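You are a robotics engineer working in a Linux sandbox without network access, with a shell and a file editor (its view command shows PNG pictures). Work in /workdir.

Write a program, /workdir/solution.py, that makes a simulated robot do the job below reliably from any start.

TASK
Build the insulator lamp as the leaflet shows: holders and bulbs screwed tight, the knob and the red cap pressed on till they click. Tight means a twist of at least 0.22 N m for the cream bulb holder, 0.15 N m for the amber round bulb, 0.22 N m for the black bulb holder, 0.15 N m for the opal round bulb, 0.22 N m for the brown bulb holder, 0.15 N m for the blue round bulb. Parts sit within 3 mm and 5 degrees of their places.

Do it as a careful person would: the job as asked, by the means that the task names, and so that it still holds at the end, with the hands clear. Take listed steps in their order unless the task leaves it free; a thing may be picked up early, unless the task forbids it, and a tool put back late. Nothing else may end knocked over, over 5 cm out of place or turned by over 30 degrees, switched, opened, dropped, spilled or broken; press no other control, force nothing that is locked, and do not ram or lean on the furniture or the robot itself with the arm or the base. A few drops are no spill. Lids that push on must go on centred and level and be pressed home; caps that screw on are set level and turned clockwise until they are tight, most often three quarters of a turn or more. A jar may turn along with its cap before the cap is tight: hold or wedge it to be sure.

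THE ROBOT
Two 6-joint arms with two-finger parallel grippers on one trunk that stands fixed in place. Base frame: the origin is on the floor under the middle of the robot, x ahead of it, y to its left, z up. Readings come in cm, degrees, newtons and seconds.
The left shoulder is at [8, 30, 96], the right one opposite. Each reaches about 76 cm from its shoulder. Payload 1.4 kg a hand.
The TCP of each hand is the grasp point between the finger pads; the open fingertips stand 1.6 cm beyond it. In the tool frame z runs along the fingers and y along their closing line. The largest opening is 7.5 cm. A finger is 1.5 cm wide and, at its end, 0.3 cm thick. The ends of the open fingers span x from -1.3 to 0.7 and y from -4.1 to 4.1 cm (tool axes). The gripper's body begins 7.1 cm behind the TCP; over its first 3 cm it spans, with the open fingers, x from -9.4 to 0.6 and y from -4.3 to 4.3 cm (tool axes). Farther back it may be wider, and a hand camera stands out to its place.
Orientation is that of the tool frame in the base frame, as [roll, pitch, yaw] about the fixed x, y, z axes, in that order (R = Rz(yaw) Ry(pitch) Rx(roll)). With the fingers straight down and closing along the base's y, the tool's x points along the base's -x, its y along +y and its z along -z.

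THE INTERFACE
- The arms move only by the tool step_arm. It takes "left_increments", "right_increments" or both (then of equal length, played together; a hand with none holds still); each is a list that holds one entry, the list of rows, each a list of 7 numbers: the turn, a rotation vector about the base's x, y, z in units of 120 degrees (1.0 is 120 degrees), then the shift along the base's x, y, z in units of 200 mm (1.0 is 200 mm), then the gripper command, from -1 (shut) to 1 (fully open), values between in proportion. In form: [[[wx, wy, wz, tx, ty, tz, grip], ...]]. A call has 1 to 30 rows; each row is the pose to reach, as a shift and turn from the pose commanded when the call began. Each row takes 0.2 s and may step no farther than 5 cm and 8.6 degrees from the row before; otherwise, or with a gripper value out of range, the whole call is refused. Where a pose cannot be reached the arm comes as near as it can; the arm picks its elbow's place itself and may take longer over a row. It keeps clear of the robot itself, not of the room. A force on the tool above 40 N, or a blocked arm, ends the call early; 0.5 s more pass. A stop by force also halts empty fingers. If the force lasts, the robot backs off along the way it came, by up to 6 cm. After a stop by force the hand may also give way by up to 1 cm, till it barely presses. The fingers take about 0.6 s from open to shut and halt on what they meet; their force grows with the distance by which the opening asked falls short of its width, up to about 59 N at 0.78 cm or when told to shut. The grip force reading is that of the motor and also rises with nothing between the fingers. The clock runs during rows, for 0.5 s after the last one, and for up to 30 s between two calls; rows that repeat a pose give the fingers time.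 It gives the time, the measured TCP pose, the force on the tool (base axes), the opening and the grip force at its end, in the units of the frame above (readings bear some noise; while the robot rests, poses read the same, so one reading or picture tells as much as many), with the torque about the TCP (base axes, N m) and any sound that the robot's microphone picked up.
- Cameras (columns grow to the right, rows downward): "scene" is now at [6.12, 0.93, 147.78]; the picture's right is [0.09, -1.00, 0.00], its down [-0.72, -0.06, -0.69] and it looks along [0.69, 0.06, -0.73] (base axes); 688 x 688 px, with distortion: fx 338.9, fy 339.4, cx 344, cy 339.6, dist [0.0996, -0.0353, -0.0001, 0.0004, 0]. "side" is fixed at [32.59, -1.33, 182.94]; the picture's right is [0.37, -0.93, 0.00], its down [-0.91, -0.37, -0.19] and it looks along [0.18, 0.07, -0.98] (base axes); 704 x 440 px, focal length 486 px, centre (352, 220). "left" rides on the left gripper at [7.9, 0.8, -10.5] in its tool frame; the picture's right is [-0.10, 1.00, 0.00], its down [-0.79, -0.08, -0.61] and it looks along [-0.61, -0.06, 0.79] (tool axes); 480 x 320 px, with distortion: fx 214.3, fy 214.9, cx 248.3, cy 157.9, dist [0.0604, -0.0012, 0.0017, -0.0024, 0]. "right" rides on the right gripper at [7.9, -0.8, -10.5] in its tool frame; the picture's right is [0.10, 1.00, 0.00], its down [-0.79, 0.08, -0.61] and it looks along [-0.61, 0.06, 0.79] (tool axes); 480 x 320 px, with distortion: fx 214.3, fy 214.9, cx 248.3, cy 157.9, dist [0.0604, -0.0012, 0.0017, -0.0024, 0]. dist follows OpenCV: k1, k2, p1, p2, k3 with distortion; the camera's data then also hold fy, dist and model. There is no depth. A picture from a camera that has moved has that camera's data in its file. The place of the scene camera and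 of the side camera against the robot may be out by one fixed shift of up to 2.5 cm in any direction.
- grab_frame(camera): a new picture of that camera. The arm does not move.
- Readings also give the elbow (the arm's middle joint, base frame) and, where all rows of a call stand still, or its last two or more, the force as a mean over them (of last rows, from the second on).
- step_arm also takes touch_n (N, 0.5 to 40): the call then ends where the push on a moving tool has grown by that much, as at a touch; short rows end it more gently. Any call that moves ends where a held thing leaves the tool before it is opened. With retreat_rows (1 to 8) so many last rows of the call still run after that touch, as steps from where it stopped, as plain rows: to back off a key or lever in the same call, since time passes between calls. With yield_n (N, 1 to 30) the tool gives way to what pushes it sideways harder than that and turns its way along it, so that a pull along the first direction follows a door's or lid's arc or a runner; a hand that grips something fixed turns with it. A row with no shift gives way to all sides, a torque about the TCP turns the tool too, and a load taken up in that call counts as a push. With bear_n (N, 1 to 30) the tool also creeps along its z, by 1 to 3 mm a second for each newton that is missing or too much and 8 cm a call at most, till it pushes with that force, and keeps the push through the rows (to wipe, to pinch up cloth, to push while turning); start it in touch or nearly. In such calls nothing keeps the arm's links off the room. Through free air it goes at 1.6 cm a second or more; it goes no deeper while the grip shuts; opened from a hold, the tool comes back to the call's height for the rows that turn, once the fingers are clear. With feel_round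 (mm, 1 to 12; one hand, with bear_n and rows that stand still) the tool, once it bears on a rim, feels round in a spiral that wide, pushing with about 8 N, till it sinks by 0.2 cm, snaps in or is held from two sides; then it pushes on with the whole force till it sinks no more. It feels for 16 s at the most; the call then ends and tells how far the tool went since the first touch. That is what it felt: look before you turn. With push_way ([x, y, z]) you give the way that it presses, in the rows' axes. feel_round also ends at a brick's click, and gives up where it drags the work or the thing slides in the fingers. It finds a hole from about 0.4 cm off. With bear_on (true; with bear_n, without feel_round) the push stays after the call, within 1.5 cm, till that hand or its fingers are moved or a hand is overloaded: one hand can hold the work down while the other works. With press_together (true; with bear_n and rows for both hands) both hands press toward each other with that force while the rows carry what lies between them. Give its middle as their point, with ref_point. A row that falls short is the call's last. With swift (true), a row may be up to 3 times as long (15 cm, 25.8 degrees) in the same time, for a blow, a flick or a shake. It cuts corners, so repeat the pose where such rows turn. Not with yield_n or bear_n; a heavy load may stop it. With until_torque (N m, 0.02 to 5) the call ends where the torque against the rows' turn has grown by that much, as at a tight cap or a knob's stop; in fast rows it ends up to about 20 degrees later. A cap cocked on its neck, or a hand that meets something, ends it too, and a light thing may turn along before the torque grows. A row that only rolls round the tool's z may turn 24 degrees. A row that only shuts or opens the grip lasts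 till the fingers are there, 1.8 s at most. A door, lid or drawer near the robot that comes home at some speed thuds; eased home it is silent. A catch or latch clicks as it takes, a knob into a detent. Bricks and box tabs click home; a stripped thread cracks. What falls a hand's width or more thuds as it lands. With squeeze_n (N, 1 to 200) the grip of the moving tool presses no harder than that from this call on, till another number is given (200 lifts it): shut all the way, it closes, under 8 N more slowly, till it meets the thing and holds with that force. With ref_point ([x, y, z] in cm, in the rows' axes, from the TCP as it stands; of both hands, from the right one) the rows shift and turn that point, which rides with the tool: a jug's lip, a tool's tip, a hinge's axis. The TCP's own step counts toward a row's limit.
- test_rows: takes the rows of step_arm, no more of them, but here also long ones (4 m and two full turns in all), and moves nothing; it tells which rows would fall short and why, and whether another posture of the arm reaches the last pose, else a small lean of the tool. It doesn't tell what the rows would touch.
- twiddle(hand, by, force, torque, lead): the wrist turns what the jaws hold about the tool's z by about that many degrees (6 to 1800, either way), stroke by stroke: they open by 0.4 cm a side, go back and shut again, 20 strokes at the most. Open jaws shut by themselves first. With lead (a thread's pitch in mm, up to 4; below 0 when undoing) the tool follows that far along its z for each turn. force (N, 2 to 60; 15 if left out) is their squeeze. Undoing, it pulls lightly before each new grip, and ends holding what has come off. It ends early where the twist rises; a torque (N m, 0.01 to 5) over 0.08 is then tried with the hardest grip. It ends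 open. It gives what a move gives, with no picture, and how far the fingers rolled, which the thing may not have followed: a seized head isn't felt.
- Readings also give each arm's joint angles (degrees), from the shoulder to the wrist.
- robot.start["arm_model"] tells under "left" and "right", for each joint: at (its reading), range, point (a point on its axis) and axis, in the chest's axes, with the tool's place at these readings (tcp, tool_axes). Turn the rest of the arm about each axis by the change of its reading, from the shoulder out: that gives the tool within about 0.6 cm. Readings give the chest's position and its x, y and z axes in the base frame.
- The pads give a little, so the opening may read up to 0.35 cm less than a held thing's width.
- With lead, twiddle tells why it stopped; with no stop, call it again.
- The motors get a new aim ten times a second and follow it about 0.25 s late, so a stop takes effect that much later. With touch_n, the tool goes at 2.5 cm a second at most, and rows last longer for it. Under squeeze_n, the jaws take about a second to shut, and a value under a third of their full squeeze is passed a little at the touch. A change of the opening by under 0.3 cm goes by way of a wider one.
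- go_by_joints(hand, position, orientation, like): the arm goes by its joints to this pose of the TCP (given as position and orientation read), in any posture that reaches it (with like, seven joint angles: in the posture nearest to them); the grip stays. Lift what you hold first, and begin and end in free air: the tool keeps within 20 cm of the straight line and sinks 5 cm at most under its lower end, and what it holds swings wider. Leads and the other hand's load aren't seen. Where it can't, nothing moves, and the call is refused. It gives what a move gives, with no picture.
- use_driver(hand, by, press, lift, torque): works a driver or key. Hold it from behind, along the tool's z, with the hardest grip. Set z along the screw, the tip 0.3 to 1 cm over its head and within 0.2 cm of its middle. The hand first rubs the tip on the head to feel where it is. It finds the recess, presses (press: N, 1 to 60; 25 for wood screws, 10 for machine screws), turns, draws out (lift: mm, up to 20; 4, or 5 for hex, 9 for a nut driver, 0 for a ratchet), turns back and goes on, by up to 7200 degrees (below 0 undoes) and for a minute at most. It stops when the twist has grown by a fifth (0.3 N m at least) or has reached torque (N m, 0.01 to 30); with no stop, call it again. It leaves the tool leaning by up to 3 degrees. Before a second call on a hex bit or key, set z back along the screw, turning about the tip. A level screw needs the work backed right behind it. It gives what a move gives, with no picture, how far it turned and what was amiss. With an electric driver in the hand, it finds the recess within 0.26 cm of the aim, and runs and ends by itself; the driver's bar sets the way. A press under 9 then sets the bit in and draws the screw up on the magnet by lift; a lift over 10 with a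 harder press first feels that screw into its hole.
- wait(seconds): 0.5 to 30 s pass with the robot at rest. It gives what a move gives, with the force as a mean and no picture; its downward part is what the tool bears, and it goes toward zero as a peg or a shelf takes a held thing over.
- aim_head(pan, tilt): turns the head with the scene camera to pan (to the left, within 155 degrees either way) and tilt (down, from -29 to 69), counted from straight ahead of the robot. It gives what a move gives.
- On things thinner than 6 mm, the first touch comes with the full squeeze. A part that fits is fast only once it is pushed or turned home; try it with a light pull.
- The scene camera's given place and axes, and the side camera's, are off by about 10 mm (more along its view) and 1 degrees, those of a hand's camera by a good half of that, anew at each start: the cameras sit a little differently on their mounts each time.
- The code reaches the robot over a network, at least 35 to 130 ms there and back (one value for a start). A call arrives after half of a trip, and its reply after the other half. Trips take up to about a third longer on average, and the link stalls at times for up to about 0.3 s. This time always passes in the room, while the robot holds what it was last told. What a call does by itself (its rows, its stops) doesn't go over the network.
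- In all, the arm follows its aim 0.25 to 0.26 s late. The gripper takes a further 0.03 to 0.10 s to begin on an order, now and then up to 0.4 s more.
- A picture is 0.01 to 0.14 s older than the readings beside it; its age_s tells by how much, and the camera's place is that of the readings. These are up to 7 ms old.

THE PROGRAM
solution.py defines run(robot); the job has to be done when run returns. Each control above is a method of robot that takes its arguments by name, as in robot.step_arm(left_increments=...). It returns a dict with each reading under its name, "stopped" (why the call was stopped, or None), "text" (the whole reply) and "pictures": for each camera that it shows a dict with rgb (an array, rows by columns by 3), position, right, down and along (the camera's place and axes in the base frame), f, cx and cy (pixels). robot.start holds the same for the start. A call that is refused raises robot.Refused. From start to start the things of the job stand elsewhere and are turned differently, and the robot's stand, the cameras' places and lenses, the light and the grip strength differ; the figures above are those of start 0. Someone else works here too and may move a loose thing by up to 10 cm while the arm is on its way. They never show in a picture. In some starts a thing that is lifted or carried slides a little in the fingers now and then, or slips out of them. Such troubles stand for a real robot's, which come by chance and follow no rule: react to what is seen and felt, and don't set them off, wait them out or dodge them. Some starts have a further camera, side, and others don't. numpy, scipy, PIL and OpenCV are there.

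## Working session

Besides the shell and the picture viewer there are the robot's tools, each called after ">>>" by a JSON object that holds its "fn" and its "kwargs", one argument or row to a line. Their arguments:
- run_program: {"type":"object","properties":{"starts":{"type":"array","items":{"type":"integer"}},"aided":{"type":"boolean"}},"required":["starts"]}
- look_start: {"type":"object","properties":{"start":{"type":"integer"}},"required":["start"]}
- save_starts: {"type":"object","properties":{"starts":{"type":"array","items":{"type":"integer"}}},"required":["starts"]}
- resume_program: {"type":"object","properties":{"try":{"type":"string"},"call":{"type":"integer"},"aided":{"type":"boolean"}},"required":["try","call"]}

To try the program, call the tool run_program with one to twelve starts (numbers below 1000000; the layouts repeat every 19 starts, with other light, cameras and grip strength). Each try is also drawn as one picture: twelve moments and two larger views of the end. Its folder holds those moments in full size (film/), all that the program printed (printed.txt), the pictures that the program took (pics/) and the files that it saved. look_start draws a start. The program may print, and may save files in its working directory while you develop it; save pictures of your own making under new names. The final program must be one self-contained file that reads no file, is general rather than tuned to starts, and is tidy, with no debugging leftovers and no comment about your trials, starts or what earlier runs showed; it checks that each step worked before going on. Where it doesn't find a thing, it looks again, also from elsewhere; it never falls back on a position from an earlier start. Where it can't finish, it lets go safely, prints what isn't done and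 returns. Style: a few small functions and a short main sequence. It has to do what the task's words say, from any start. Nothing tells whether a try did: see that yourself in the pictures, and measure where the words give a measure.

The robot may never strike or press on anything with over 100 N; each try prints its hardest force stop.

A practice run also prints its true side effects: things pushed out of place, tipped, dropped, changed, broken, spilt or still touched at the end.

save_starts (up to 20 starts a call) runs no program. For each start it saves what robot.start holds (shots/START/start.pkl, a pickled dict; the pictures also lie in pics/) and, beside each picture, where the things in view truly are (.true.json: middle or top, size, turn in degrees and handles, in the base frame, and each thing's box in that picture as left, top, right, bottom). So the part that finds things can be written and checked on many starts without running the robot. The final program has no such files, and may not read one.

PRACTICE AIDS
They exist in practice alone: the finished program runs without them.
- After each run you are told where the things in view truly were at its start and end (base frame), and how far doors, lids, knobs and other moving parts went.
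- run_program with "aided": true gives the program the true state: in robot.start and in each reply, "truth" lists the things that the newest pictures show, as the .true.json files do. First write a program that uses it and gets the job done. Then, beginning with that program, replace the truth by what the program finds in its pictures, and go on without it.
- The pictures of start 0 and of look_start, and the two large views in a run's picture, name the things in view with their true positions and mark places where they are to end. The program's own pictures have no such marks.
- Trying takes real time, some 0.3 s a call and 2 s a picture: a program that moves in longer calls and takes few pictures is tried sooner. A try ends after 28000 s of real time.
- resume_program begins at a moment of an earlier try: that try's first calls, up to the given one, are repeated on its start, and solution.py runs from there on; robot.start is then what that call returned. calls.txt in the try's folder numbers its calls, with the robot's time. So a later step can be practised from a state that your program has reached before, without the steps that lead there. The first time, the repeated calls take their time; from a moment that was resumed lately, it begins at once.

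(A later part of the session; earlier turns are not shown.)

```bash
cd /workdir && cat mk.sh && wc -l src/* && cat src/a_geom.py
```

```text
#!/bin/bash
cd /workdir; cat src/[a-y]_*.py src/z_dev.py "$@" > solution.py; python -m py_compile solution.py
  221 src/a_geom.py
  372 src/b_world.py
  165 src/c_find.py
  107 src/d_arm.py
  201 src/e_plan.py
   95 src/g_cell.py
  257 src/h_hand.py
   56 src/m_main.py
   70 src/z_dev.py
 1544 total
"""Build the insulator lamp. Lengths are in cm, angles in degrees, poses are 4 x 4 matrices."""
import copy
from collections import namedtuple

import cv2
import numpy as np
from numpy.linalg import inv, norm, solve
from scipy.optimize import linear_sum_assignment
from scipy.spatial import ConvexHull
from scipy.spatial.transform import Rotation

X, Y, Z = np.eye(3)
TABLE = 74.0
DEG = np.pi / 180

# The leaflet in its order: each part, its peg, and the height of its foot above the base when it is home.
Step = namedtuple("Step", "name peg seat")
STEPS = [Step(*step) for step in (
    ("red cap", "switch", 0.3), ("black knob", "dimmer", 0.3),
    ("brass cup", "short rod", 0), ("brass cup", "long rod", 0), ("brass cup", "third rod", 0),
    ("brown insulator", "short rod", 1.2), ("white insulator", "long rod", 1.2), ("copper sleeve", "third rod", 1.2),
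    ("steel collar", "long rod", 4.8), ("white insulator", "third rod", 4.0),
    ("green insulator", "long rod", 6.2),
    ("cream holder", "short rod", 4.8), ("black holder", "long rod", 9.8), ("brown holder", "third rod", 7.6),
    ("amber bulb", "short rod", 7.0), ("opal bulb", "long rod", 12.0), ("blue bulb", "third rod", 9.8))]


class Trouble(Exception):
    """Something did not go as it should."""


def kind_of(name):
    return name.split()[-1]


# ---------------------------------------------------------------- poses

def pose(shift=(0, 0, 0), turn=(0, 0, 0)):
    """The pose with this position and rotation vector."""
    T = np.eye(4)
    T[:3, :3] = cv2.Rodrigues(np.asarray(turn, float) * DEG)[0]
    T[:3, 3] = shift
    return T


def rotvec(T):
    return Rotation.from_matrix(T[:3, :3]).as_rotvec(degrees=True)


def apply(T, points):
    return points @ T[:3, :3].T + T[:3, 3]


def unit(v):
    return v / (norm(v, axis=-1, keepdims=True) + 1e-12)


def adjoint(T):
    """Carries a small motion (shift, turn) from the frame T into the frame that T is given in."""
    A = np.zeros((6, 6))
    A[:3, :3] = A[3:, 3:] = T[:3, :3]
    A[:3, 3:] = np.cross(T[:3, 3], T[:3, :3].T).T * DEG
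    return A


def between(A, B, share):
    """The pose that share of the way from A to B."""
    return pose(A[:3, 3] + (B - A)[:3, 3] * share, rotvec(B @ inv(A)) * share) @ pose(-A[:3, 3]) @ A


def raised(T, height):
    return pose(Z * height) @ T


def turned(T, point, turn):
    """T turned about a point."""
    return pose(point, turn) @ pose(-point) @ T


def aim(point, yaw, tilt):
    """The tool at a point with its closing line level, its fingers tilted from straight down toward yaw."""
    return pose(point, Z * yaw) @ pose(turn=Y * (180 - tilt))


# ---------------------------------------------------------------- arm kinematics

SIDE = {"left": 1, "right": -1}
UPPER_ARM, FOREARM, WRIST = 26.4, 25.22, 7.4
LINKS = [((0, 0, 0), Z), ((2, 0, 0), Y), ((0, 0, UPPER_ARM), Y),
         ((0, 0, FOREARM), Y), ((0, 0, WRIST), X), ((0, 0, 0), Z)]
TOOL = np.array([4.4, 0, 16.63])
LOWEST = np.array([-100, -80, 6, -73, -87, -117])
HIGHEST = np.array([100, 116, 158, 101, 87, 117])


def shoulder(side):
    return np.array([6, 30 * SIDE[side], 96.0])


def chain(side, joints):
    """The frames of the six joints, then that of the tool."""
    frames = [pose(shoulder(side))]
    for (shift, axis), angle in zip(LINKS, joints):
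        frames.append(frames[-1] @ pose(shift, axis * angle))
    return frames[1:] + [frames[-1] @ pose(TOOL)]


def joints_for(side, T):
    """Joint angles for tool poses. Beyond the arm's reach the elbow's angle is negative."""
    R = T[..., :3, :3]
    x, y, z = np.moveaxis(T[..., :3, 3] - R @ TOOL - shoulder(side), -1, 0)
    heading = np.arctan2(y, x)
    c, s = np.cos(heading)[..., None], np.sin(heading)[..., None]
    ahead, across = c * R[..., 0, :] + s * R[..., 1, :], c * R[..., 1, :] - s * R[..., 0, :]
    pitch = np.arctan2(ahead[..., 2], R[..., 2, 2]) % (2 * np.pi)
    r, z = np.hypot(x, y) - 2 - WRIST * np.sin(pitch), z - WRIST * np.cos(pitch)
    cosine = (r * r + z * z - UPPER_ARM ** 2 - FOREARM ** 2) / (2 * UPPER_ARM * FOREARM)
    elbow = np.arccos(np.clip(cosine, -1, 1))
    upper = np.arctan2(r, z) - np.arctan2(FOREARM * np.sin(elbow), UPPER_ARM + FOREARM * np.cos(elbow))
    return np.stack([heading, upper, elbow - np.maximum(cosine - 1, 0), pitch - upper - elbow,
                     -np.arcsin(np.clip(across[..., 2], -1, 1)), np.arctan2(across[..., 0], across[..., 1])], -1) / DEG


# ---------------------------------------------------------------- shapes

class Round:
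    """A turned solid. Its profile of (radius, height) runs from the foot over the outside to the top."""
    SPOKES = np.array([(np.cos(a), np.sin(a), 0) for a in np.arange(48) * np.pi / 24])

    def __init__(self, profile, at=(0, 0, 0)):
        corners = np.array(profile, float)
        self.profile = np.vstack([np.linspace(a, b, int(abs(b[1] - a[1]) / 0.3) + 1, endpoint=False)
                                  for a, b in zip(corners, corners[1:])] + [corners[-1]])
        self.normals = unit(np.diff(self.profile, axis=0))[:, ::-1] * [1, -1]
        self.sharp = (self.normals[1:] * self.normals[:-1]).sum(1) < 0.5
        self.outside = corners[:corners[:, 1].argmax() + 1].T
        self.radius, self.height = corners.max(0)
        self.at = np.array(at, float)
        self.centre, self.extent = self.at + Z * self.height / 2, np.hypot(self.radius, self.height / 2)

    def distance(self, points):
        x, y, z = np.moveaxis(points - self.at, -1, 0)
        return np.maximum(np.hypot(x, y) - np.interp(z, *self.outside[::-1]), np.maximum(-z, z - self.height))

    def edges(self, eye):
        """Short pieces (middles, spans) of the outline and the creases that face the eye."""
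        eye = eye - self.at
        (r, z), (nr, nz) = self.profile.T, self.normals.T
        level = nr * r[1:] + nz * (z[1:] - eye[2])
        facing = np.outer(nr, self.SPOKES @ eye) > level[:, None]
        k, j = np.nonzero((facing[1:] != facing[:-1]) | (self.sharp[:, None] & facing[1:]))
        rings = self.SPOKES[j] * r[k + 1, None]
        middles, spans = [rings + np.outer(z[k + 1], Z)], [np.cross(Z, rings) * np.pi / 24]
        cosine = level / (nr * np.hypot(*eye[:2]) + 1e-9)
        k = np.nonzero(abs(cosine) < 1)[0]
        for sign in (1, -1):
            a = np.arctan2(eye[1], eye[0]) + sign * np.arccos(cosine[k])
            low, high = (np.c_[r[i] * np.cos(a), r[i] * np.sin(a), z[i]] for i in (k, k + 1))
            middles.append((low + high) / 2)
            spans.append(high - low)
        return np.vstack(middles) + self.at, np.vstack(spans)


class Block:
    """A convex solid, of which only the given lines show as edges."""

    def __init__(self, corners, lines):
        corners = np.array(corners, float)
        self.planes = np.unique(ConvexHull(corners).equations.round(4), axis=0)
        self.centre, self.half = (corners.max(0) + corners.min(0)) / 2, np.ptp(corners, axis=0) / 2
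        self.extent = norm(corners - self.centre, axis=1).max()
        cuts = [np.linspace(corners[a], corners[b], int(norm(corners[a] - corners[b]) / 0.4) + 2) for a, b in lines]
        self.pieces = np.vstack([(c[1:] + c[:-1]) / 2 for c in cuts]), np.vstack([np.diff(c, axis=0) for c in cuts])

    def distance(self, points):
        return (points @ self.planes[:, :3].T + self.planes[:, 3]).max(-1)

    def edges(self, eye):
        return self.pieces


def box(x, y, bottom, top):
    corners = [(a * x, b * y, z) for z in (top, bottom) for a, b in ((1, 1), (1, -1), (-1, -1), (-1, 1))]
    return Block(corners, [(i, (i + 1) % 4) for i in range(4)] + [(i, i + 4) for i in range(4)])


FINGER_CORNERS = np.array([(-4.18, 0, -4), (-0.75, 0, 1.25), (0.61, 0, 1.32), (0.61, 0.25, 1.32), (0.7, 0.7, -1.46),
                           (0.69, 1.58, -3.5), (0.7, 2.6, -6.4), (0.7, 0, -7), (-0.75, 0.25, 1.25), (-6, 0, -7), (-5, 1.5, -7)])


def finger(sign):
    return Block(FINGER_CORNERS * [1, sign, 1], [(i, i + 1) for i in range(5)])


def arc(r, z, wide, high, start, end):
    return [(r + wide * np.cos(a), z + high * np.sin(a)) for a in np.arange(start, end + 1, 15) * DEG]


def bored(outside, bore):
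    height = outside[-1][1]
    return Round([(bore, 0)] + outside + [(bore, height), (bore, height - 0.1)])


SHAPES = {
    "cup": bored([(2.26, 0), (2.26, 0.95), (0.8, 1.2)], 0.52),
    "insulator": bored(arc(1.66, 0.7, 0.52, 0.7, -90, 75) + [(1.6, 1.8)] + arc(1.67, 2.9, 0.52, 0.69, -75, 90), 0.57),
    "sleeve": bored([(1.08, 0.03), (1.08, 2.77)], 0.63),
    "collar": bored([(1.28, 0.03), (1.28, 1.37)], 0.62),
    "holder": Round([(0.5, 0), (1.23, 0), (1.88, 1.33), (1.89, 5), (1.57, 5), (1.57, 4.9)]),
    "bulb": Round([(0, 0), (0.35, 0), (1.05, 0.5), (1.27, 0.8), (1.27, 2.55), (1.55, 3.45)] + arc(0, 5.35, 2.24, 2.24, -30, 90)),
    "knob": Round([(0, 0), (1.3, 0), (1.3, 1.5), (1.0, 1.8), (0, 1.8)]),
    "cap": Round([(0, 0), (0.9, 0), (0.9, 1.25), (0.7, 1.5), (0, 1.5)]),
}
BASE_TOP = 4.2
PEGS = {name: Round([(r, 0), (r, h - 0.2), (r - 0.15, h), (0, h)], (x, y, BASE_TOP)) for name, (x, y, r, h) in {
    "short rod": (1.46, 10.24, 0.48, 5.8), "long rod": (1.46, 0, 0.48, 10.8), "third rod": (1.46, -10.24, 0.48, 8.6),
    "switch": (-3.77, 5.22, 0.5, 1.15), "dimmer": (-3.77, -5.22, 0.3, 1.3)}.items()}
WASHERS = [Round([(r, 0), (r, 0.2), (0.3, 0.2)], PEGS[name].at) for name, r in (("switch", 1.1), ("dimmer", 0.8))]
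SLAB = box(5.93, 15.44, 0.9, BASE_TOP - 0.03)
BASE = [SLAB, *PEGS.values(), *WASHERS]
RACK = [box(2.9, 10.5, 0, 3)] + [Round([(1.6, 3), (1.42, 3), (1.42, 2.9)], (0, y, 0)) for y in (-7, 0, 7)]
```

```bash
cd /workdir && cat src/b_world.py
```

```text
# ---------------------------------------------------------------- where everything is

def spread(*sigma):
    return np.diag(np.square(sigma, dtype=float))


def sliding(T, shift, turn):
    """The covariance of a thing at T that may have slid and turned on the table."""
    along = adjoint(inv(T) @ pose(T[:3, 3]))
    return along @ spread(shift, shift, 0, 0, 0, turn) @ along.T


class Belief:
    """A Kalman filter over the small errors of all frames: arms, cameras, the base and the parts."""

    def __init__(self):
        self.cov = np.zeros((0, 0))
        self.frames = []

    def add(self, frame, sigma):
        n = len(self.cov)
        self.cov = np.pad(self.cov, (0, len(sigma)))
        self.frames.append(frame)
        slots = np.arange(n, n + len(sigma))
        self.loosen(slots, spread(*sigma))
        return slots

    def loosen(self, slots, noise):
        self.cov[np.ix_(slots, slots)] += noise

    def save(self):
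        return self.cov.copy(), [copy.copy(frame) for frame in self.frames]

    def restore(self, saved):
        self.cov = saved[0].copy()
        for frame, old in zip(self.frames, saved[1]):
            vars(frame).update(vars(old))

    def tie(self, slots, rows, noise):
        """These errors become the given combinations of the present ones, plus noise."""
        self.cov[slots] = rows @ self.cov
        self.cov[:, slots] = self.cov @ rows.T
        self.loosen(slots, noise)

    def update(self, H, information, pull):
        gain = self.cov @ H.T @ inv(np.eye(len(H)) + information @ H @ self.cov @ H.T)
        step = gain @ pull
        self.cov -= gain @ information @ (H @ self.cov)
        self.cov = (self.cov + self.cov.T) / 2
        for frame in self.frames:
            frame.correct(step[frame.slots])


class Frame:
    """Something with an uncertain pose on its parent, or in the room if it has none."""

    def __init__(self, belief, origin, sigma=(0,) * 6, parent=None, solids=()):
        self.belief, self.origin, self.parent, self.solids = belief, origin, parent, solids
        self.slots = belief.add(self, sigma)

    def pose(self):
        return self.parent.pose() @ self.origin if self.parent else self.origin

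    def jacobian(self):
        J = self.parent.jacobian() if self.parent else np.zeros((6, len(self.belief.cov)))
        J[:, self.slots] += adjoint(self.pose())
        return J

    def against(self, other):
        """How the errors move this frame against another one, in its own axes."""
        return adjoint(inv(self.pose())) @ (self.jacobian() - (other.jacobian() if other else 0))

    def correct(self, step):
        self.origin = self.origin @ pose(step[:3], step[3:])

    def loosen(self, noise):
        self.belief.loosen(self.slots, noise)

    def attach(self, parent, origin, noise, keep=(0,) * 6):
        """Moves to a new parent; of its errors, those marked in keep go along."""
        rows = adjoint(inv(origin) @ (inv(parent.pose()) if parent else np.eye(4)) @ self.pose()) @ self.against(parent)
        self.belief.tie(self.slots, rows * np.array(keep)[:, None], noise)
        self.parent, self.origin = parent, origin


class Thing(Frame):
    """The base, the rack or a part. Until it is seen it is kept out of the way, on the floor."""

    def __init__(self, belief, name, solids):
        super().__init__(belief, pose(), solids=solids)
        self.name, self.kind, self.shape = name, kind_of(name), solids[0]
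        self.seen, self.step = False, None

    def foot(self):
        return self.pose()[:3, 3]


class Camera(Frame):
    table_colour = np.float32([172, 142, 110])


class Wrist:
    """The true tool frame of an arm: its read joints plus their offsets, sag and play, and a shift."""
    PLAY = np.array([0.08, 0.08, 0.08, 0.15, 0.15, 0.15])

    def __init__(self, belief, side, read):
        self.belief, self.side = belief, side
        self.errors = np.r_[np.zeros(6), 0, 0.014, 0.017, 0.028, 0.028, 0.028, np.zeros(9)]
        sigma = np.r_[0.7, 0.7, 0.7, 3, 3, 3, 0, 0.006, 0.008, 0.015, 0.015, 0.015, self.PLAY, 0, 0, 0]
        self.slots = belief.add(self, sigma)
        home = aim(shoulder(side) + [24, 0, 1], 0, 0)
        self.joints = joints_for(side, home)
        self.read(home)
        self.correct(np.r_[np.zeros(18), home[:3, 3] - self.pose()[:3, 3]])
        belief.tie(self.slots[18:], -(adjoint(pose(-home[:3, 3])) @ self.jacobian())[:3], spread(0.4, 0.4, 0.4))
        self.read(read)

    @staticmethod
    def levers(joints):
        """The lever of the hand's weight about each joint."""
        _, upper, elbow, wrist, side, _ = np.moveaxis(joints * DEG, -1, 0)
        pitch = upper + elbow + wrist
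        hand = (WRIST + 8 * np.cos(side)) * np.sin(pitch) + np.cos(pitch)
        forearm = hand + FOREARM * np.sin(upper + elbow)
        return np.stack([0 * hand, forearm + UPPER_ARM * np.sin(upper), forearm, hand, -8 * np.sin(side) * -np.cos(pitch), 0 * hand], -1)

    def read(self, read):
        """Takes a new reading; the play of each joint that has moved is known less well."""
        joints = joints_for(self.side, read)
        travel = abs(joints - self.joints)
        self.joints = joints
        kept = np.exp(-travel / 2)
        play = self.slots[12:18]
        self.belief.tie(play, np.eye(len(self.belief.cov))[play] * kept[:, None], np.diag(self.PLAY ** 2 * (1 - kept ** 2)))
        self.belief.loosen(self.slots[:6], np.diag(0.004 ** 2 * travel))
        self.correct(np.r_[np.zeros(12), self.errors[12:18] * (kept - 1), np.zeros(3)])

    def correct(self, step):
        self.errors = self.errors + step
        self.frames = self.frames_for(self.joints)

    def frames_for(self, joints):
        true = joints + self.errors[:6] + self.errors[6:12] * self.levers(joints) + self.errors[12:18]
        return pose(self.errors[18:]) @ np.array(chain(self.side, true))

    def pose(self):
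        return self.frames[-1]

    def jacobian(self):
        axes = np.array([F[:3, :3] @ axis for F, (_, axis) in zip(self.frames, LINKS)])
        turns = np.c_[np.cross(self.frames[:6, :3, 3], axes) * DEG, axes].T
        J = np.zeros((6, len(self.belief.cov)))
        J[:, self.slots] = np.c_[turns, turns * self.levers(self.joints), turns, np.eye(6, 3)]
        return J

    def joints_for(self, T):
        """What the joints read when the tool truly is at T."""
        joints = joints_for(self.side, pose(-self.errors[18:]) @ T) - self.errors[:6] - self.errors[12:18]
        return joints - self.errors[6:12] * self.levers(joints)


# ---------------------------------------------------------------- pictures

Fit = namedtuple("Fit", "move information pull quality share length pixels")
MARGIN = 45


def camera_pose(picture):
    axes = np.transpose([picture["right"], picture["down"], picture["along"]])
    return pose(picture["position"], Rotation.from_matrix(axes).as_rotvec(degrees=True))


def padded(image):
    return cv2.copyMakeBorder(image, *[MARGIN] * 4, cv2.BORDER_CONSTANT)


def windows(image, pixels, reach):
    """The squares of a padded image round these pixels."""
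    return [image[v - reach:v + reach + 1, u - reach:u + reach + 1] for u, v in np.rint(pixels).astype(int) + MARGIN]


class View:
    """A picture, the frame of the camera that took it and the things that may show in it."""

    def __init__(self, picture, camera, things, last_row=None):
        self.camera, self.things, self.fits = camera, things, {}
        self.focal = np.array([picture["f"], picture.get("fy", picture["f"])])
        self.middle = np.array([picture["cx"], picture["cy"]])
        self.dist = picture.get("dist", np.zeros(5))
        self.rgb = cv2.GaussianBlur(picture["rgb"].astype(np.float32), (0, 0), 0.6)
        self.size = np.array([self.rgb.shape[1], last_row or self.rgb.shape[0]])
        self.shade = cv2.GaussianBlur(self.rgb.mean(2), (0, 0), 2) + 30
        grey = self.rgb.mean(2, keepdims=True)
        self.vivid = grey + 2.5 * (self.rgb - grey)
        gx, gy = (cv2.Sobel(self.vivid, -1, *d) / (8 * self.shade[..., None]) for d in ((1, 0), (0, 1)))
        xx, yy, xy = (cv2.GaussianBlur((a * b).sum(2), (0, 0), 0.8) for a, b in ((gx, gx), (gy, gy), (gx, gy)))
        self.slopes = padded(np.dstack([xx - yy, 2 * xy, xx + yy]) / (xx + yy + 0.05 ** 2)[..., None])

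    def project(self, points):
        """The pixels of points given in the camera's frame."""
        xy = points[..., :2] / np.maximum(points[..., 2:], 0.5)
        r2 = np.minimum((xy * xy).sum(-1, keepdims=True), 2.5)
        k1, k2, p1, p2 = self.dist[:4]
        gain = 1 + k1 * r2 + k2 * r2 * r2 + 2 * (xy @ [p2, p1])[..., None]
        return (xy * gain + r2 * [p2, p1]) * self.focal + self.middle

    def within(self, points, border=4):
        pixels = self.project(points)
        return (points[..., 2] > 3) & (pixels > border).all(-1) & (pixels < self.size - border - 1).all(-1)

    def sample(self, image, points):
        """The values of an image at a grid of points of the room."""
        return cv2.remap(image, np.float32(self.project(apply(inv(self.camera.pose()), points))), None, cv2.INTER_LINEAR)

    def points_at(self, pixels, height):
        """The points of the room at this height that show at these pixels."""
        rays = np.c_[(pixels - self.middle) / self.focal, np.ones(len(pixels))]
        for _ in range(4):
            rays[:, :2] += 0.85 * (pixels - self.project(rays)) / self.focal
        T = self.camera.pose()
        rays = rays @ T[:3, :3].T
        return T[:3, 3] + rays * (height - T[2, 3]) / np.minimum(rays[:, 2:], -1e-3)

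    def covered(self, points):
        return np.any([self.hidden(points, thing, thing.pose(), 0.4) for thing in self.things] + [np.zeros(len(points))], axis=0)

    def balance(self, spots):
        """Gives each pixel its redness, blueness and brightness against the table, which is bare at these spots."""
        spots = spots[self.within(apply(inv(self.camera.pose()), spots))]
        spots = spots[::len(spots) // 150 + 1]
        spots = spots[~self.covered(spots)]
        if len(spots) > 12:
            self.camera.table_colour = np.median(self.sample(self.rgb, spots[None])[0], axis=0)
        red, green, blue = cv2.split(np.log((self.rgb + 12) / (self.camera.table_colour + 12)))
        self.tint = np.dstack([red - green, blue - green, (red + green + blue) / 3])

    def hidden(self, points, thing, T, margin):
        """Which of these points of the room a thing hides that stands at T."""
        starts = apply(inv(T), points)
        rays = apply(inv(T), self.camera.pose()[:3, 3]) - starts
        rays, lengths = unit(rays), norm(rays, axis=1)
        hidden = np.zeros(len(points), bool)
        for solid in thing.solids:
            along = ((solid.centre - starts) * rays).sum(1)
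            near = (norm(starts + rays * along[:, None] - solid.centre, axis=1) < solid.extent) & ~hidden
            if near.any():
                steps = along[near, None] + np.arange(-solid.extent, solid.extent, 0.3)
                inside = solid.distance(starts[near, None] + rays[near, None] * steps[..., None]) < margin
                hidden[near] = (inside & (steps > 0.25) & (steps < lengths[near, None])).any(1)
        return hidden

    def edges(self, thing, T):
        """The edge pieces that a thing standing at T would show if nothing else were there, in its own frame."""
        eye = apply(inv(T), self.camera.pose()[:3, 3])
        middles, spans = (np.vstack(each) for each in zip(*[solid.edges(eye) for solid in thing.solids]))
        shown = ~self.hidden(apply(T, middles), thing, T, -0.03)
        return middles[shown], spans[shown]

    def outline(self, thing, T):
        """Those of its edge pieces that do show, and their share."""
        middles, spans = self.edges(thing, T)
        shown = self.within(apply(inv(self.camera.pose()) @ T, middles))
        for other in self.things:
            if other is not thing and shown.any():
                shown[shown] = ~self.hidden(apply(T, middles[shown]), other, other.pose(), 0.1)
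        return middles[shown], spans[shown], shown.mean()

    def trace(self, seen_from, middles, spans):
        """Pixels, normals and lengths of edge pieces."""
        pixels = self.project(apply(seen_from, middles))
        tangents = self.project(apply(seen_from, middles + spans)) - pixels
        return pixels, unit(tangents)[:, ::-1] * [1, -1], norm(tangents, axis=1)

    def motion(self, seen_from, points):
        """How the pixels of a thing's points move with a small motion of the thing."""
        moves = [np.tile(axis, (len(points), 1)) for axis in (X, Y, Z)] + [np.cross(axis, points) * DEG for axis in (X, Y, Z)]
        pixels = self.project(apply(seen_from, points))
        return np.moveaxis(self.project(apply(seen_from, points + np.array(moves) * 0.01)) - pixels, 0, -1) * 100

    def overlap(self, pixels, normals, lengths, reach):
        """How well an outline lies on the picture's edges, for every shift within reach."""
        a, b = normals.T
        wanted = np.float32(np.c_[a * a - b * b, 2 * a * b, np.full(len(a), 0.2)] * (lengths / lengths.sum())[:, None])
        return sum(window @ w for window, w in zip(windows(self.slopes, pixels, reach), wanted))

    def best_shift(self, pixels, normals, lengths, cov):
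        """The shift in the picture, plausible under cov, that lays an outline best on the edges."""
        reach = int(min(3.5 * np.sqrt(np.linalg.eigvalsh(cov)[1]) + 1, MARGIN))
        shifts = np.dstack(np.meshgrid(*[np.arange(-reach, reach + 1)] * 2))
        score = self.overlap(pixels, normals, lengths, reach) - 0.015 * (shifts @ inv(cov) * shifts).sum(2)
        return shifts.reshape(-1, 2)[score.argmax()]

    def edge_offsets(self, pixels, normals, reach):
        """How far along its normal each piece's edge lies, and how clear that edge is."""
        steps = np.arange(-reach - 1.5, reach + 1.6, 0.5)
        spots = (pixels[:, None, None] + normals[:, None, None] * steps[:, None, None]
                 + (normals[:, ::-1] * [1, -1])[:, None, None] * np.array([-1, 0, 1])[:, None]).astype(np.float32)
        strip = cv2.remap(self.vivid, spots.reshape(len(pixels), -1, 2), None, cv2.INTER_CUBIC, borderMode=cv2.BORDER_REPLICATE)
        strip = strip.reshape(len(pixels), -1, 3, 3).mean(2)
        u, v = np.clip(pixels, 0, self.size - 1).astype(int).T
        rise = norm(strip[:, 4:] - strip[:, :-4], axis=2) / self.shade[v, u, None]
        before, here, after = rise[:, :-2], rise[:, 1:-1], rise[:, 2:]
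        merit = ((here >= before) & (here > after)) * here / (here + 0.25) * np.exp(-1.4 * (steps[3:-3] / reach) ** 2)
        at = np.arange(len(pixels)), merit.argmax(1)
        fine = 0.25 * (before[at] - after[at]) / np.minimum(before[at] - 2 * here[at] + after[at], -1e-6)
        return steps[3:-3][at[1]] + np.clip(fine, -0.5, 0.5), (merit[at] > 0) * np.clip((here[at] - 0.06) / 0.18, 0, 1)

    def fit(self, thing, T, cov):
        """Fits a thing, expected at T with this covariance, to the edges of the picture."""
        middles, spans, share = self.outline(thing, T)
        if len(middles) < (12 if share > 0.12 else 30):
            return None
        seen_from = inv(self.camera.pose()) @ T
        G = self.motion(seen_from, middles.mean(0)[None])[0]
        spread = G @ cov @ G.T + np.eye(2)
        move = cov @ G.T @ solve(spread, self.best_shift(*self.trace(seen_from, middles, spans), spread))
        for reach in (4, 3, 2, 2):
            moved = seen_from @ pose(move[:3], move[3:])
            pixels, normals, lengths = self.trace(moved, middles, spans)
            offsets, clear = self.edge_offsets(pixels, normals, reach)
            rows = np.einsum("ni,nij->nj", normals, self.motion(moved, middles))
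            misses = offsets + rows @ move
            for _ in range(3):
                weights = clear * lengths / max(4, lengths.sum() / 40) / (0.3 + (4 / reach * (misses - rows @ move)) ** 2 / 4)
                information, pull = (rows.T * weights) @ rows, (rows.T * weights) @ misses
                move = cov @ solve(np.eye(6) + information @ cov, pull)
        quality = np.average(clear * np.exp(-(misses - rows @ move) ** 2), weights=lengths)
        return Fit(move, information, pull, quality, share, lengths.sum(), pixels)

    def absorb(self, thing, fit):
        bias = 0.0018 * norm(thing.pose()[:3, 3] - self.camera.pose()[:3, 3])
        damping = inv(np.eye(6) + fit.information @ spread(bias, bias, bias, 0.1, 0.1, 0.1))
        thing.belief.update(thing.against(self.camera), damping @ fit.information, damping @ fit.pull)

    def track(self, thing, least=0.45):
        """Fits a thing where it is expected, and corrects the belief by it if it is there."""
        H = thing.against(self.camera)
        fit = self.fit(thing, thing.pose(), H @ thing.belief.cov @ H.T)
        if fit and fit.quality > least:
            self.absorb(thing, fit)
        return fit

    def enter(self, thing, T):
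        """Takes a thing into the belief that this picture shows on the table at T."""
        thing.attach(None, T, sliding(T, 5, 10))
        thing.seen, thing.step = True, None
        if thing not in self.things:
            self.things.append(thing)
        fit = self.fit(thing, T, sliding(T, 0.2, 1))
        if fit:
            self.absorb(thing, fit)

    def track_all(self, things):
        """Tracks many things, and keeps the corrections only if most of the things agree on them."""
        belief = self.camera.belief
        back = inv(self.camera.pose())
        things = sorted(things, key=lambda thing: norm(apply(back @ thing.pose(), thing.shape.centre) - 20 * Z))
        saved, best = belief.save(), (0.4, belief.save(), {})
        for attempt in range(4):
            fits = {thing: self.track(thing) for thing in things}
            things = [thing for thing in things if fits[thing]]
            agreement = np.mean([fits[thing].quality for thing in things]) if things else 1
            if agreement > best[0] + 0.02:
                best = agreement, belief.save(), fits
            if agreement > 0.62 or attempt + 1 >= len(things):
                break
            belief.restore(saved)
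            things = things[1:] + things[:1]
        belief.restore(best[1])
        self.fits = {thing: fit for thing, fit in best[2].items() if fit}
```

```bash
cd /workdir && cat src/c_find.py src/d_arm.py
```

```text
# ---------------------------------------------------------------- finding things

# Redness, blueness and brightness against the table, then how widely each of them varies.
COLOURS = {
    "red cap": (0.55, 0.08, -0.3, 0.25, 0.12, 0.45),
    "black knob": (-0.12, 0.22, -0.55, 0.07, 0.09, 0.4),
    "brass cup": (-0.02, -0.27, 0.2, 0.11, 0.22, 0.45),
    "brown insulator": (0.06, 0.15, -0.3, 0.11, 0.11, 0.5),
    "white insulator": (-0.15, 0.21, 0.45, 0.07, 0.08, 0.35),
    "green insulator": (-0.41, 0.07, -0.12, 0.15, 0.1, 0.5),
    "copper sleeve": (0.34, -0.19, -0.47, 0.14, 0.15, 0.4),
    "steel collar": (-0.12, 0.17, 0.2, 0.06, 0.08, 0.4),
    "cream holder": (-0.08, 0.01, 0.0, 0.06, 0.09, 0.4),
    "black holder": (-0.03, 0.07, -1.1, 0.09, 0.13, 0.35),
    "brown holder": (0.28, -0.15, -0.72, 0.09, 0.11, 0.35),
    "amber bulb": (0.26, -0.52, -0.22, 0.09, 0.22, 0.25),
    "opal bulb": (-0.13, 0.22, 0.38, 0.06, 0.07, 0.25),
    "blue bulb": (-0.5, 0.55, -0.12, 0.15, 0.13, 0.3),
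}
CELLS = np.dstack([*np.mgrid[12:94, -66:67], np.full((82, 133), TABLE)])
Model = namedtuple("Model", "solids")
Sighting = namedtuple("Sighting", "name worth pose pixel radius")


def likeness(name, tint):
    mean, sigma = np.reshape(np.float32(COLOURS[name]), (2, 3))
    return np.exp(-np.square((tint - mean) / sigma).sum(-1) / 6)


def interior(pixels):
    """Some pixels within an outline."""
    centre = (pixels.max(0) + pixels.min(0) + 2 * pixels.mean(0)) / 4
    some = pixels[::len(pixels) // 24 + 1]
    return centre + (some - centre) * np.resize([0.8, 0.65, 0.45], len(some))[:, None]


def merit(view, name, fit):
    """How well a fit shows the part of this name, by its edges and its colour."""
    u, v = np.clip(interior(fit.pixels), 0, view.size - 1).astype(int).T
    return fit.quality * np.sqrt(likeness(name, np.median(view.tint[v, u], axis=0)))


def shows(view, part):
    fit = view.fits.get(part)
    return bool(fit) and fit.quality > 0.37 and merit(view, part.name, fit) > 0.2


class Bench:
    """The table in cells of 1 cm: where its top is, where that is bare, and how far off what stands at its back is."""

    def __init__(self, view):
        redness, blueness, brightness = cv2.split(view.sample(view.tint, CELLS))
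        wooden = (abs(redness) < 0.1) & (abs(blueness) < 0.12)
        covered = view.covered(CELLS.reshape(-1, 3)).reshape(wooden.shape)
        foreign = cv2.blur(np.float32(~wooden & ~covered), (7, 7)) > 0.55
        begun = np.maximum.accumulate(cv2.erode(np.uint8(~foreign), np.ones((7, 1)), anchor=(0, 0)) > 0)
        beyond = cv2.morphologyEx(np.uint8(np.maximum.accumulate(foreign & begun)), cv2.MORPH_OPEN, np.ones((1, 11))) > 0
        self.top = np.pad((begun & ~beyond)[3:-3, 3:-3], 3)
        self.bare = self.top & (wooden & (brightness > -0.7) | covered)
        self.to_back = self.distance_to(beyond) - self.distance_to(~beyond) - 1
        self.off_top = self.distance_to(self.top)

    @staticmethod
    def distance_to(mask):
        return cv2.distanceTransform(np.uint8(~mask), cv2.DIST_L2, 5)

    @staticmethod
    def at(grid, points):
        i, j = np.clip(np.rint(points - CELLS[0, 0])[..., :2], 0, np.array(grid.shape) - 1).astype(int).T
        return grid[i, j]


def placements(view, image, pattern, height):
    """Poses on the table, in two different places, at which a pattern of x and y best matches an image at this height."""
    grid = cv2.resize(CELLS, None, fx=2, fy=2) + Z * height
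    plan, (x, y) = view.sample(image, grid), np.mgrid[-40:41, -40:41] / 2
    scores, points, poses = [], grid.reshape(-1, 3), []
    for yaw in np.arange(0, 180, 4) * DEG:
        values = pattern(np.cos(yaw) * x + np.sin(yaw) * y, np.cos(yaw) * y - np.sin(yaw) * x)
        kernel = np.nan_to_num(values - np.nanmean(values))
        scores.append(cv2.filter2D(plan, -1, np.float32(kernel / abs(kernel).sum()), borderType=cv2.BORDER_REPLICATE).ravel())
    scores = np.array(scores)
    for _ in range(2):
        best = np.argsort(-scores.max(1))[:3]
        places = points[scores[best].argmax(1)]
        poses += [pose([*place[:2], TABLE], Z * 4 * k) for k, place in zip(best, places)]
        scores[:, norm(points - places[0], axis=1) < 8] = -1
    return poses


def best_fit(view, thing, poses, cov):
    """The quality and pose of the best fit of a thing near one of these poses."""
    fits = [(view.fit(thing, T, cov), T) for T in poses]
    return max([(fit.quality, T @ pose(fit.move[:3], fit.move[3:])) for fit, T in fits if fit] + [(0, None)], key=lambda each: each[0])


def find_base(view):
    def pattern(x, y):
        outside = np.maximum(abs(x) - 6.3, abs(y) - 15.5)
        return np.where(outside < 2, outside < 0, np.nan)

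    return [T @ pose(turn=Z * turn) for T in placements(view, np.clip(view.tint[..., 0], 0, 0.08), pattern, 3) for turn in (0, 180)]


def find_rack(view):
    def pattern(x, y):
        to_hole = np.hypot(x, np.minimum(abs(y), abs(abs(y) - 7)))
        return np.where((abs(x) < 2.6) & (abs(y) < 10), to_hole < 1.3, np.nan)

    return placements(view, np.clip(-view.tint[..., 2], 0.2, 0.9), pattern, 3)


def scan(view, name, stance, allowed, most=6):
    """Searches a picture, tile by tile, for the likeliest poses of a part that rests as stance gives."""
    model, reach = Model([SHAPES[kind_of(name)]]), 12
    centre = apply(stance, model.solids[0].centre)
    colour = likeness(name, view.tint)
    tiles = np.mgrid[reach:view.size[0]:2 * reach, reach:view.size[1]:2 * reach].reshape(2, -1).T
    promising = cv2.dilate(cv2.blur(colour, (5, 5)), np.ones((3 * reach, 3 * reach)))[tiles[:, 1], tiles[:, 0]] > 0.35
    colour, back, found = padded(colour), inv(view.camera.pose()), []
    for tile, point in zip(tiles[promising], view.points_at(tiles[promising], TABLE + centre[2])):
        if not allowed(point, 6):
            continue
        T = pose(point - centre) @ stance
        middles, spans = view.edges(model, T)
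        shown = np.nonzero(view.within(apply(back @ T, middles), -20))[0]
        if len(shown) > 0.5 * len(middles):
            shown = shown[::len(shown) // 60 + 1]
            pixels, normals, lengths = view.trace(back @ T, middles[shown], spans[shown])
            score = view.overlap(pixels, normals, lengths, reach) + 0.7 * np.mean(windows(colour, interior(pixels), reach), axis=0)
            shift = np.array(np.unravel_index(score.argmax(), score.shape))[::-1] - reach
            point = view.points_at((tile + shift)[None], TABLE + centre[2])[0]
            if allowed(point, 0):
                found.append((score.max(), *point))
    points = []
    for _, *point in sorted(found, reverse=True):
        if len(points) < most and all(norm(other - point) > 1 for other in points):
            points.append(np.array(point))
    return [pose(point - centre) @ stance for point in points]


def sightings(view, name, stance, allowed):
    """Where a picture may show a part of this name."""
    model = Model([SHAPES[kind_of(name)]])
    for T in scan(view, name, stance, allowed):
        fit = view.fit(model, T, sliding(T, 0.35, 10))
        if fit and fit.share > 0.5:
            worth = merit(view, name, fit) * min(1, 0.5 + 0.6 * fit.share)
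            yield Sighting(name, worth, T @ pose(fit.move[:3], fit.move[3:]), fit.pixels.mean(0), np.ptp(fit.pixels, axis=0).min() / 2)


def assign(view, parts, found):
    """Shares out the sightings among the missing parts, so that no blob of the picture counts twice."""
    blobs = []
    for sighting in sorted(found, key=lambda each: -each.worth * each.radius):
        near = [blob for blob in blobs if norm(blob[0].pixel - sighting.pixel) < max(blob[0].radius, sighting.radius)]
        near[0].append(sighting) if near else blobs.append([sighting])
    best = [[max([each for each in blob if each.name == part.name], key=lambda each: each.worth, default=None)
             for blob in blobs] for part in parts]
    gains = np.array([[(each.worth - 0.25) * part.shape.extent if each else 0 for each in row] for part, row in zip(parts, best)])
    for i, j in zip(*linear_sum_assignment(gains, maximize=True)):
        if best[i][j]:
            view.enter(parts[i], best[i][j].pose)


# ---------------------------------------------------------------- arms

SQUEEZE = 48
STIFFNESS = np.array([80, 80, 80, 40, 10, 10]) * DEG


class Arm:
    """One arm with its gripper and camera. Poses given to it are true poses of the tool."""

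    def __init__(self, cell, side):
        self.cell, self.side = cell, side
        self.wrist = Wrist(cell.belief, side, self.read_pose())
        self.mount = inv(self.read_pose()) @ camera_pose(cell.reply["pictures"][side])
        self.camera = Camera(cell.belief, self.mount, [0.5] * 6, self.wrist)
        self.fingers = [Frame(cell.belief, pose(), parent=self.wrist, solids=[finger(sign)]) for sign in (1, -1)]
        self.opening, self.held, self.strain, self.shunned = 7.5, None, np.zeros(6), []
        self.refresh()

    def reading(self, name):
        return np.array(self.cell.reply[f"{self.side}_{name}"])

    def read_pose(self):
        return pose(self.reading("position"), Rotation.from_euler("xyz", self.reading("orientation") * DEG).as_rotvec() / DEG)

    def refresh(self):
        self.wrist.read(self.read_pose())
        for frame, sign in zip(self.fingers, (1, -1)):
            frame.origin = pose(Y * sign * self.reading("width") / 2)

    def pose(self):
        return self.wrist.pose()

    def way_to(self, read):
        """The turn and shift from the present reading to another."""
        now = self.read_pose()
        return np.r_[rotvec(read @ inv(now)), (read - now)[:3, 3]]

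    def send(self, reads, **options):
        """Steps through poses as the arm reads them; tells whether it stopped at a torque that was asked for."""
        for first in range(0, len(reads), 30):
            batch = reads[first:first + 30]
            rows = [[*(self.way_to(T) / np.repeat([120, 20], 3)).tolist(), self.opening / 3.75 - 1] for T in batch]
            stopped = self.cell.call("step_arm", **{f"{self.side}_increments": [rows]}, **options)
            self.strain = np.zeros(6) if stopped or "bear_n" in options else self.strain + self.way_to(batch[-1])
            if self.held and self.reading("width") < self.held.shape.radius:
                part, self.held = self.held, None
                part.attach(None, pose(), spread(*[0] * 6))
                part.seen = False
                raise Trouble(f"the {part.name} slipped out of the fingers")
            if stopped and "torque grew" not in stopped:
                raise Trouble(stopped)
            if stopped:
                return True
        return False

    def run(self, path, step=3.5, **options):
        """Runs through a path of joint readings, at most step cm a row."""
        path = np.vstack([self.wrist.joints] + list(path))
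        fine = np.vstack([np.linspace(a, b, int(abs(b - a).max() / 2) + 1, endpoint=False) for a, b in zip(path, path[1:])] + [path[-1]])
        tools = [chain(self.side, joints)[-1] for joints in fine]
        cost = np.cumsum([0] + [max(norm((B - A)[:3, 3]) / step, norm(rotvec(B @ inv(A))) / min(7, 4 * step)) + 1e-6
                                for A, B in zip(tools, tools[1:])])
        marks = np.linspace(0, cost[-1], int(cost[-1]) + 2)[1:]
        rows = np.transpose([np.interp(marks, cost, angles) for angles in fine.T])
        return self.send([chain(self.side, joints)[-1] for joints in rows], **options)

    def follow(self, *poses, step=2, **options):
        """Moves on straight lines through these poses."""
        poses = [self.pose(), *poses]
        fine = [between(A, B, share) for A, B in zip(poses, poses[1:])
                for share in np.linspace(0, 1, int(norm((B - A)[:3, 3]) / 1.5) + 2)[1:]]
        return self.run([self.wrist.joints_for(T) for T in fine], step, **options)

    def settle(self, target, within, tries=2):
        """Takes up what the soft joints have left of a move."""
        for _ in range(tries):
            if norm((target - self.pose())[:3, 3]) > within:
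                self.follow(target)

    def give(self, force, point):
        """How far the joints must be sent beyond their place for a point on the tool to push with this force."""
        frames = self.wrist.frames
        return np.array([np.cross(point - F[:3, 3], force) @ F[:3, :3] @ axis / 100 for F, (_, axis) in zip(frames, LINKS)]) / STIFFNESS

    def relax(self):
        """Takes the command back to where the tool is, so that it stops pushing."""
        now, (turn, shift), rows = self.read_pose(), -self.strain.reshape(2, 3), int(norm(self.strain) / 1.5) + 1
        self.send([pose(shift * k / rows) @ turned(now, now[:3, 3], turn * k / rows) for k in range(1, rows + 1)])

    def jaws(self, opening):
        self.opening = float(np.clip(opening, 0, 7.5))
        self.send([self.read_pose()], squeeze_n=SQUEEZE)
        return self.reading("width")

    def look(self):
        """Takes a picture and corrects the belief by the fingers and by all that stands still."""
        picture = self.cell.robot.grab_frame(camera=self.side)["pictures"][self.side]
        self.wrist.read(camera_pose(picture) @ inv(self.mount))
        view = View(picture, self.camera, self.cell.things() + self.fingers, last_row=250)
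        if not self.held:
            for frame in self.fingers:
                view.track(frame, least=0.7)
        view.track_all([thing for thing in self.cell.things() if thing is not self.held])
        view.balance(CELLS[self.cell.bench.bare])
        return view
```

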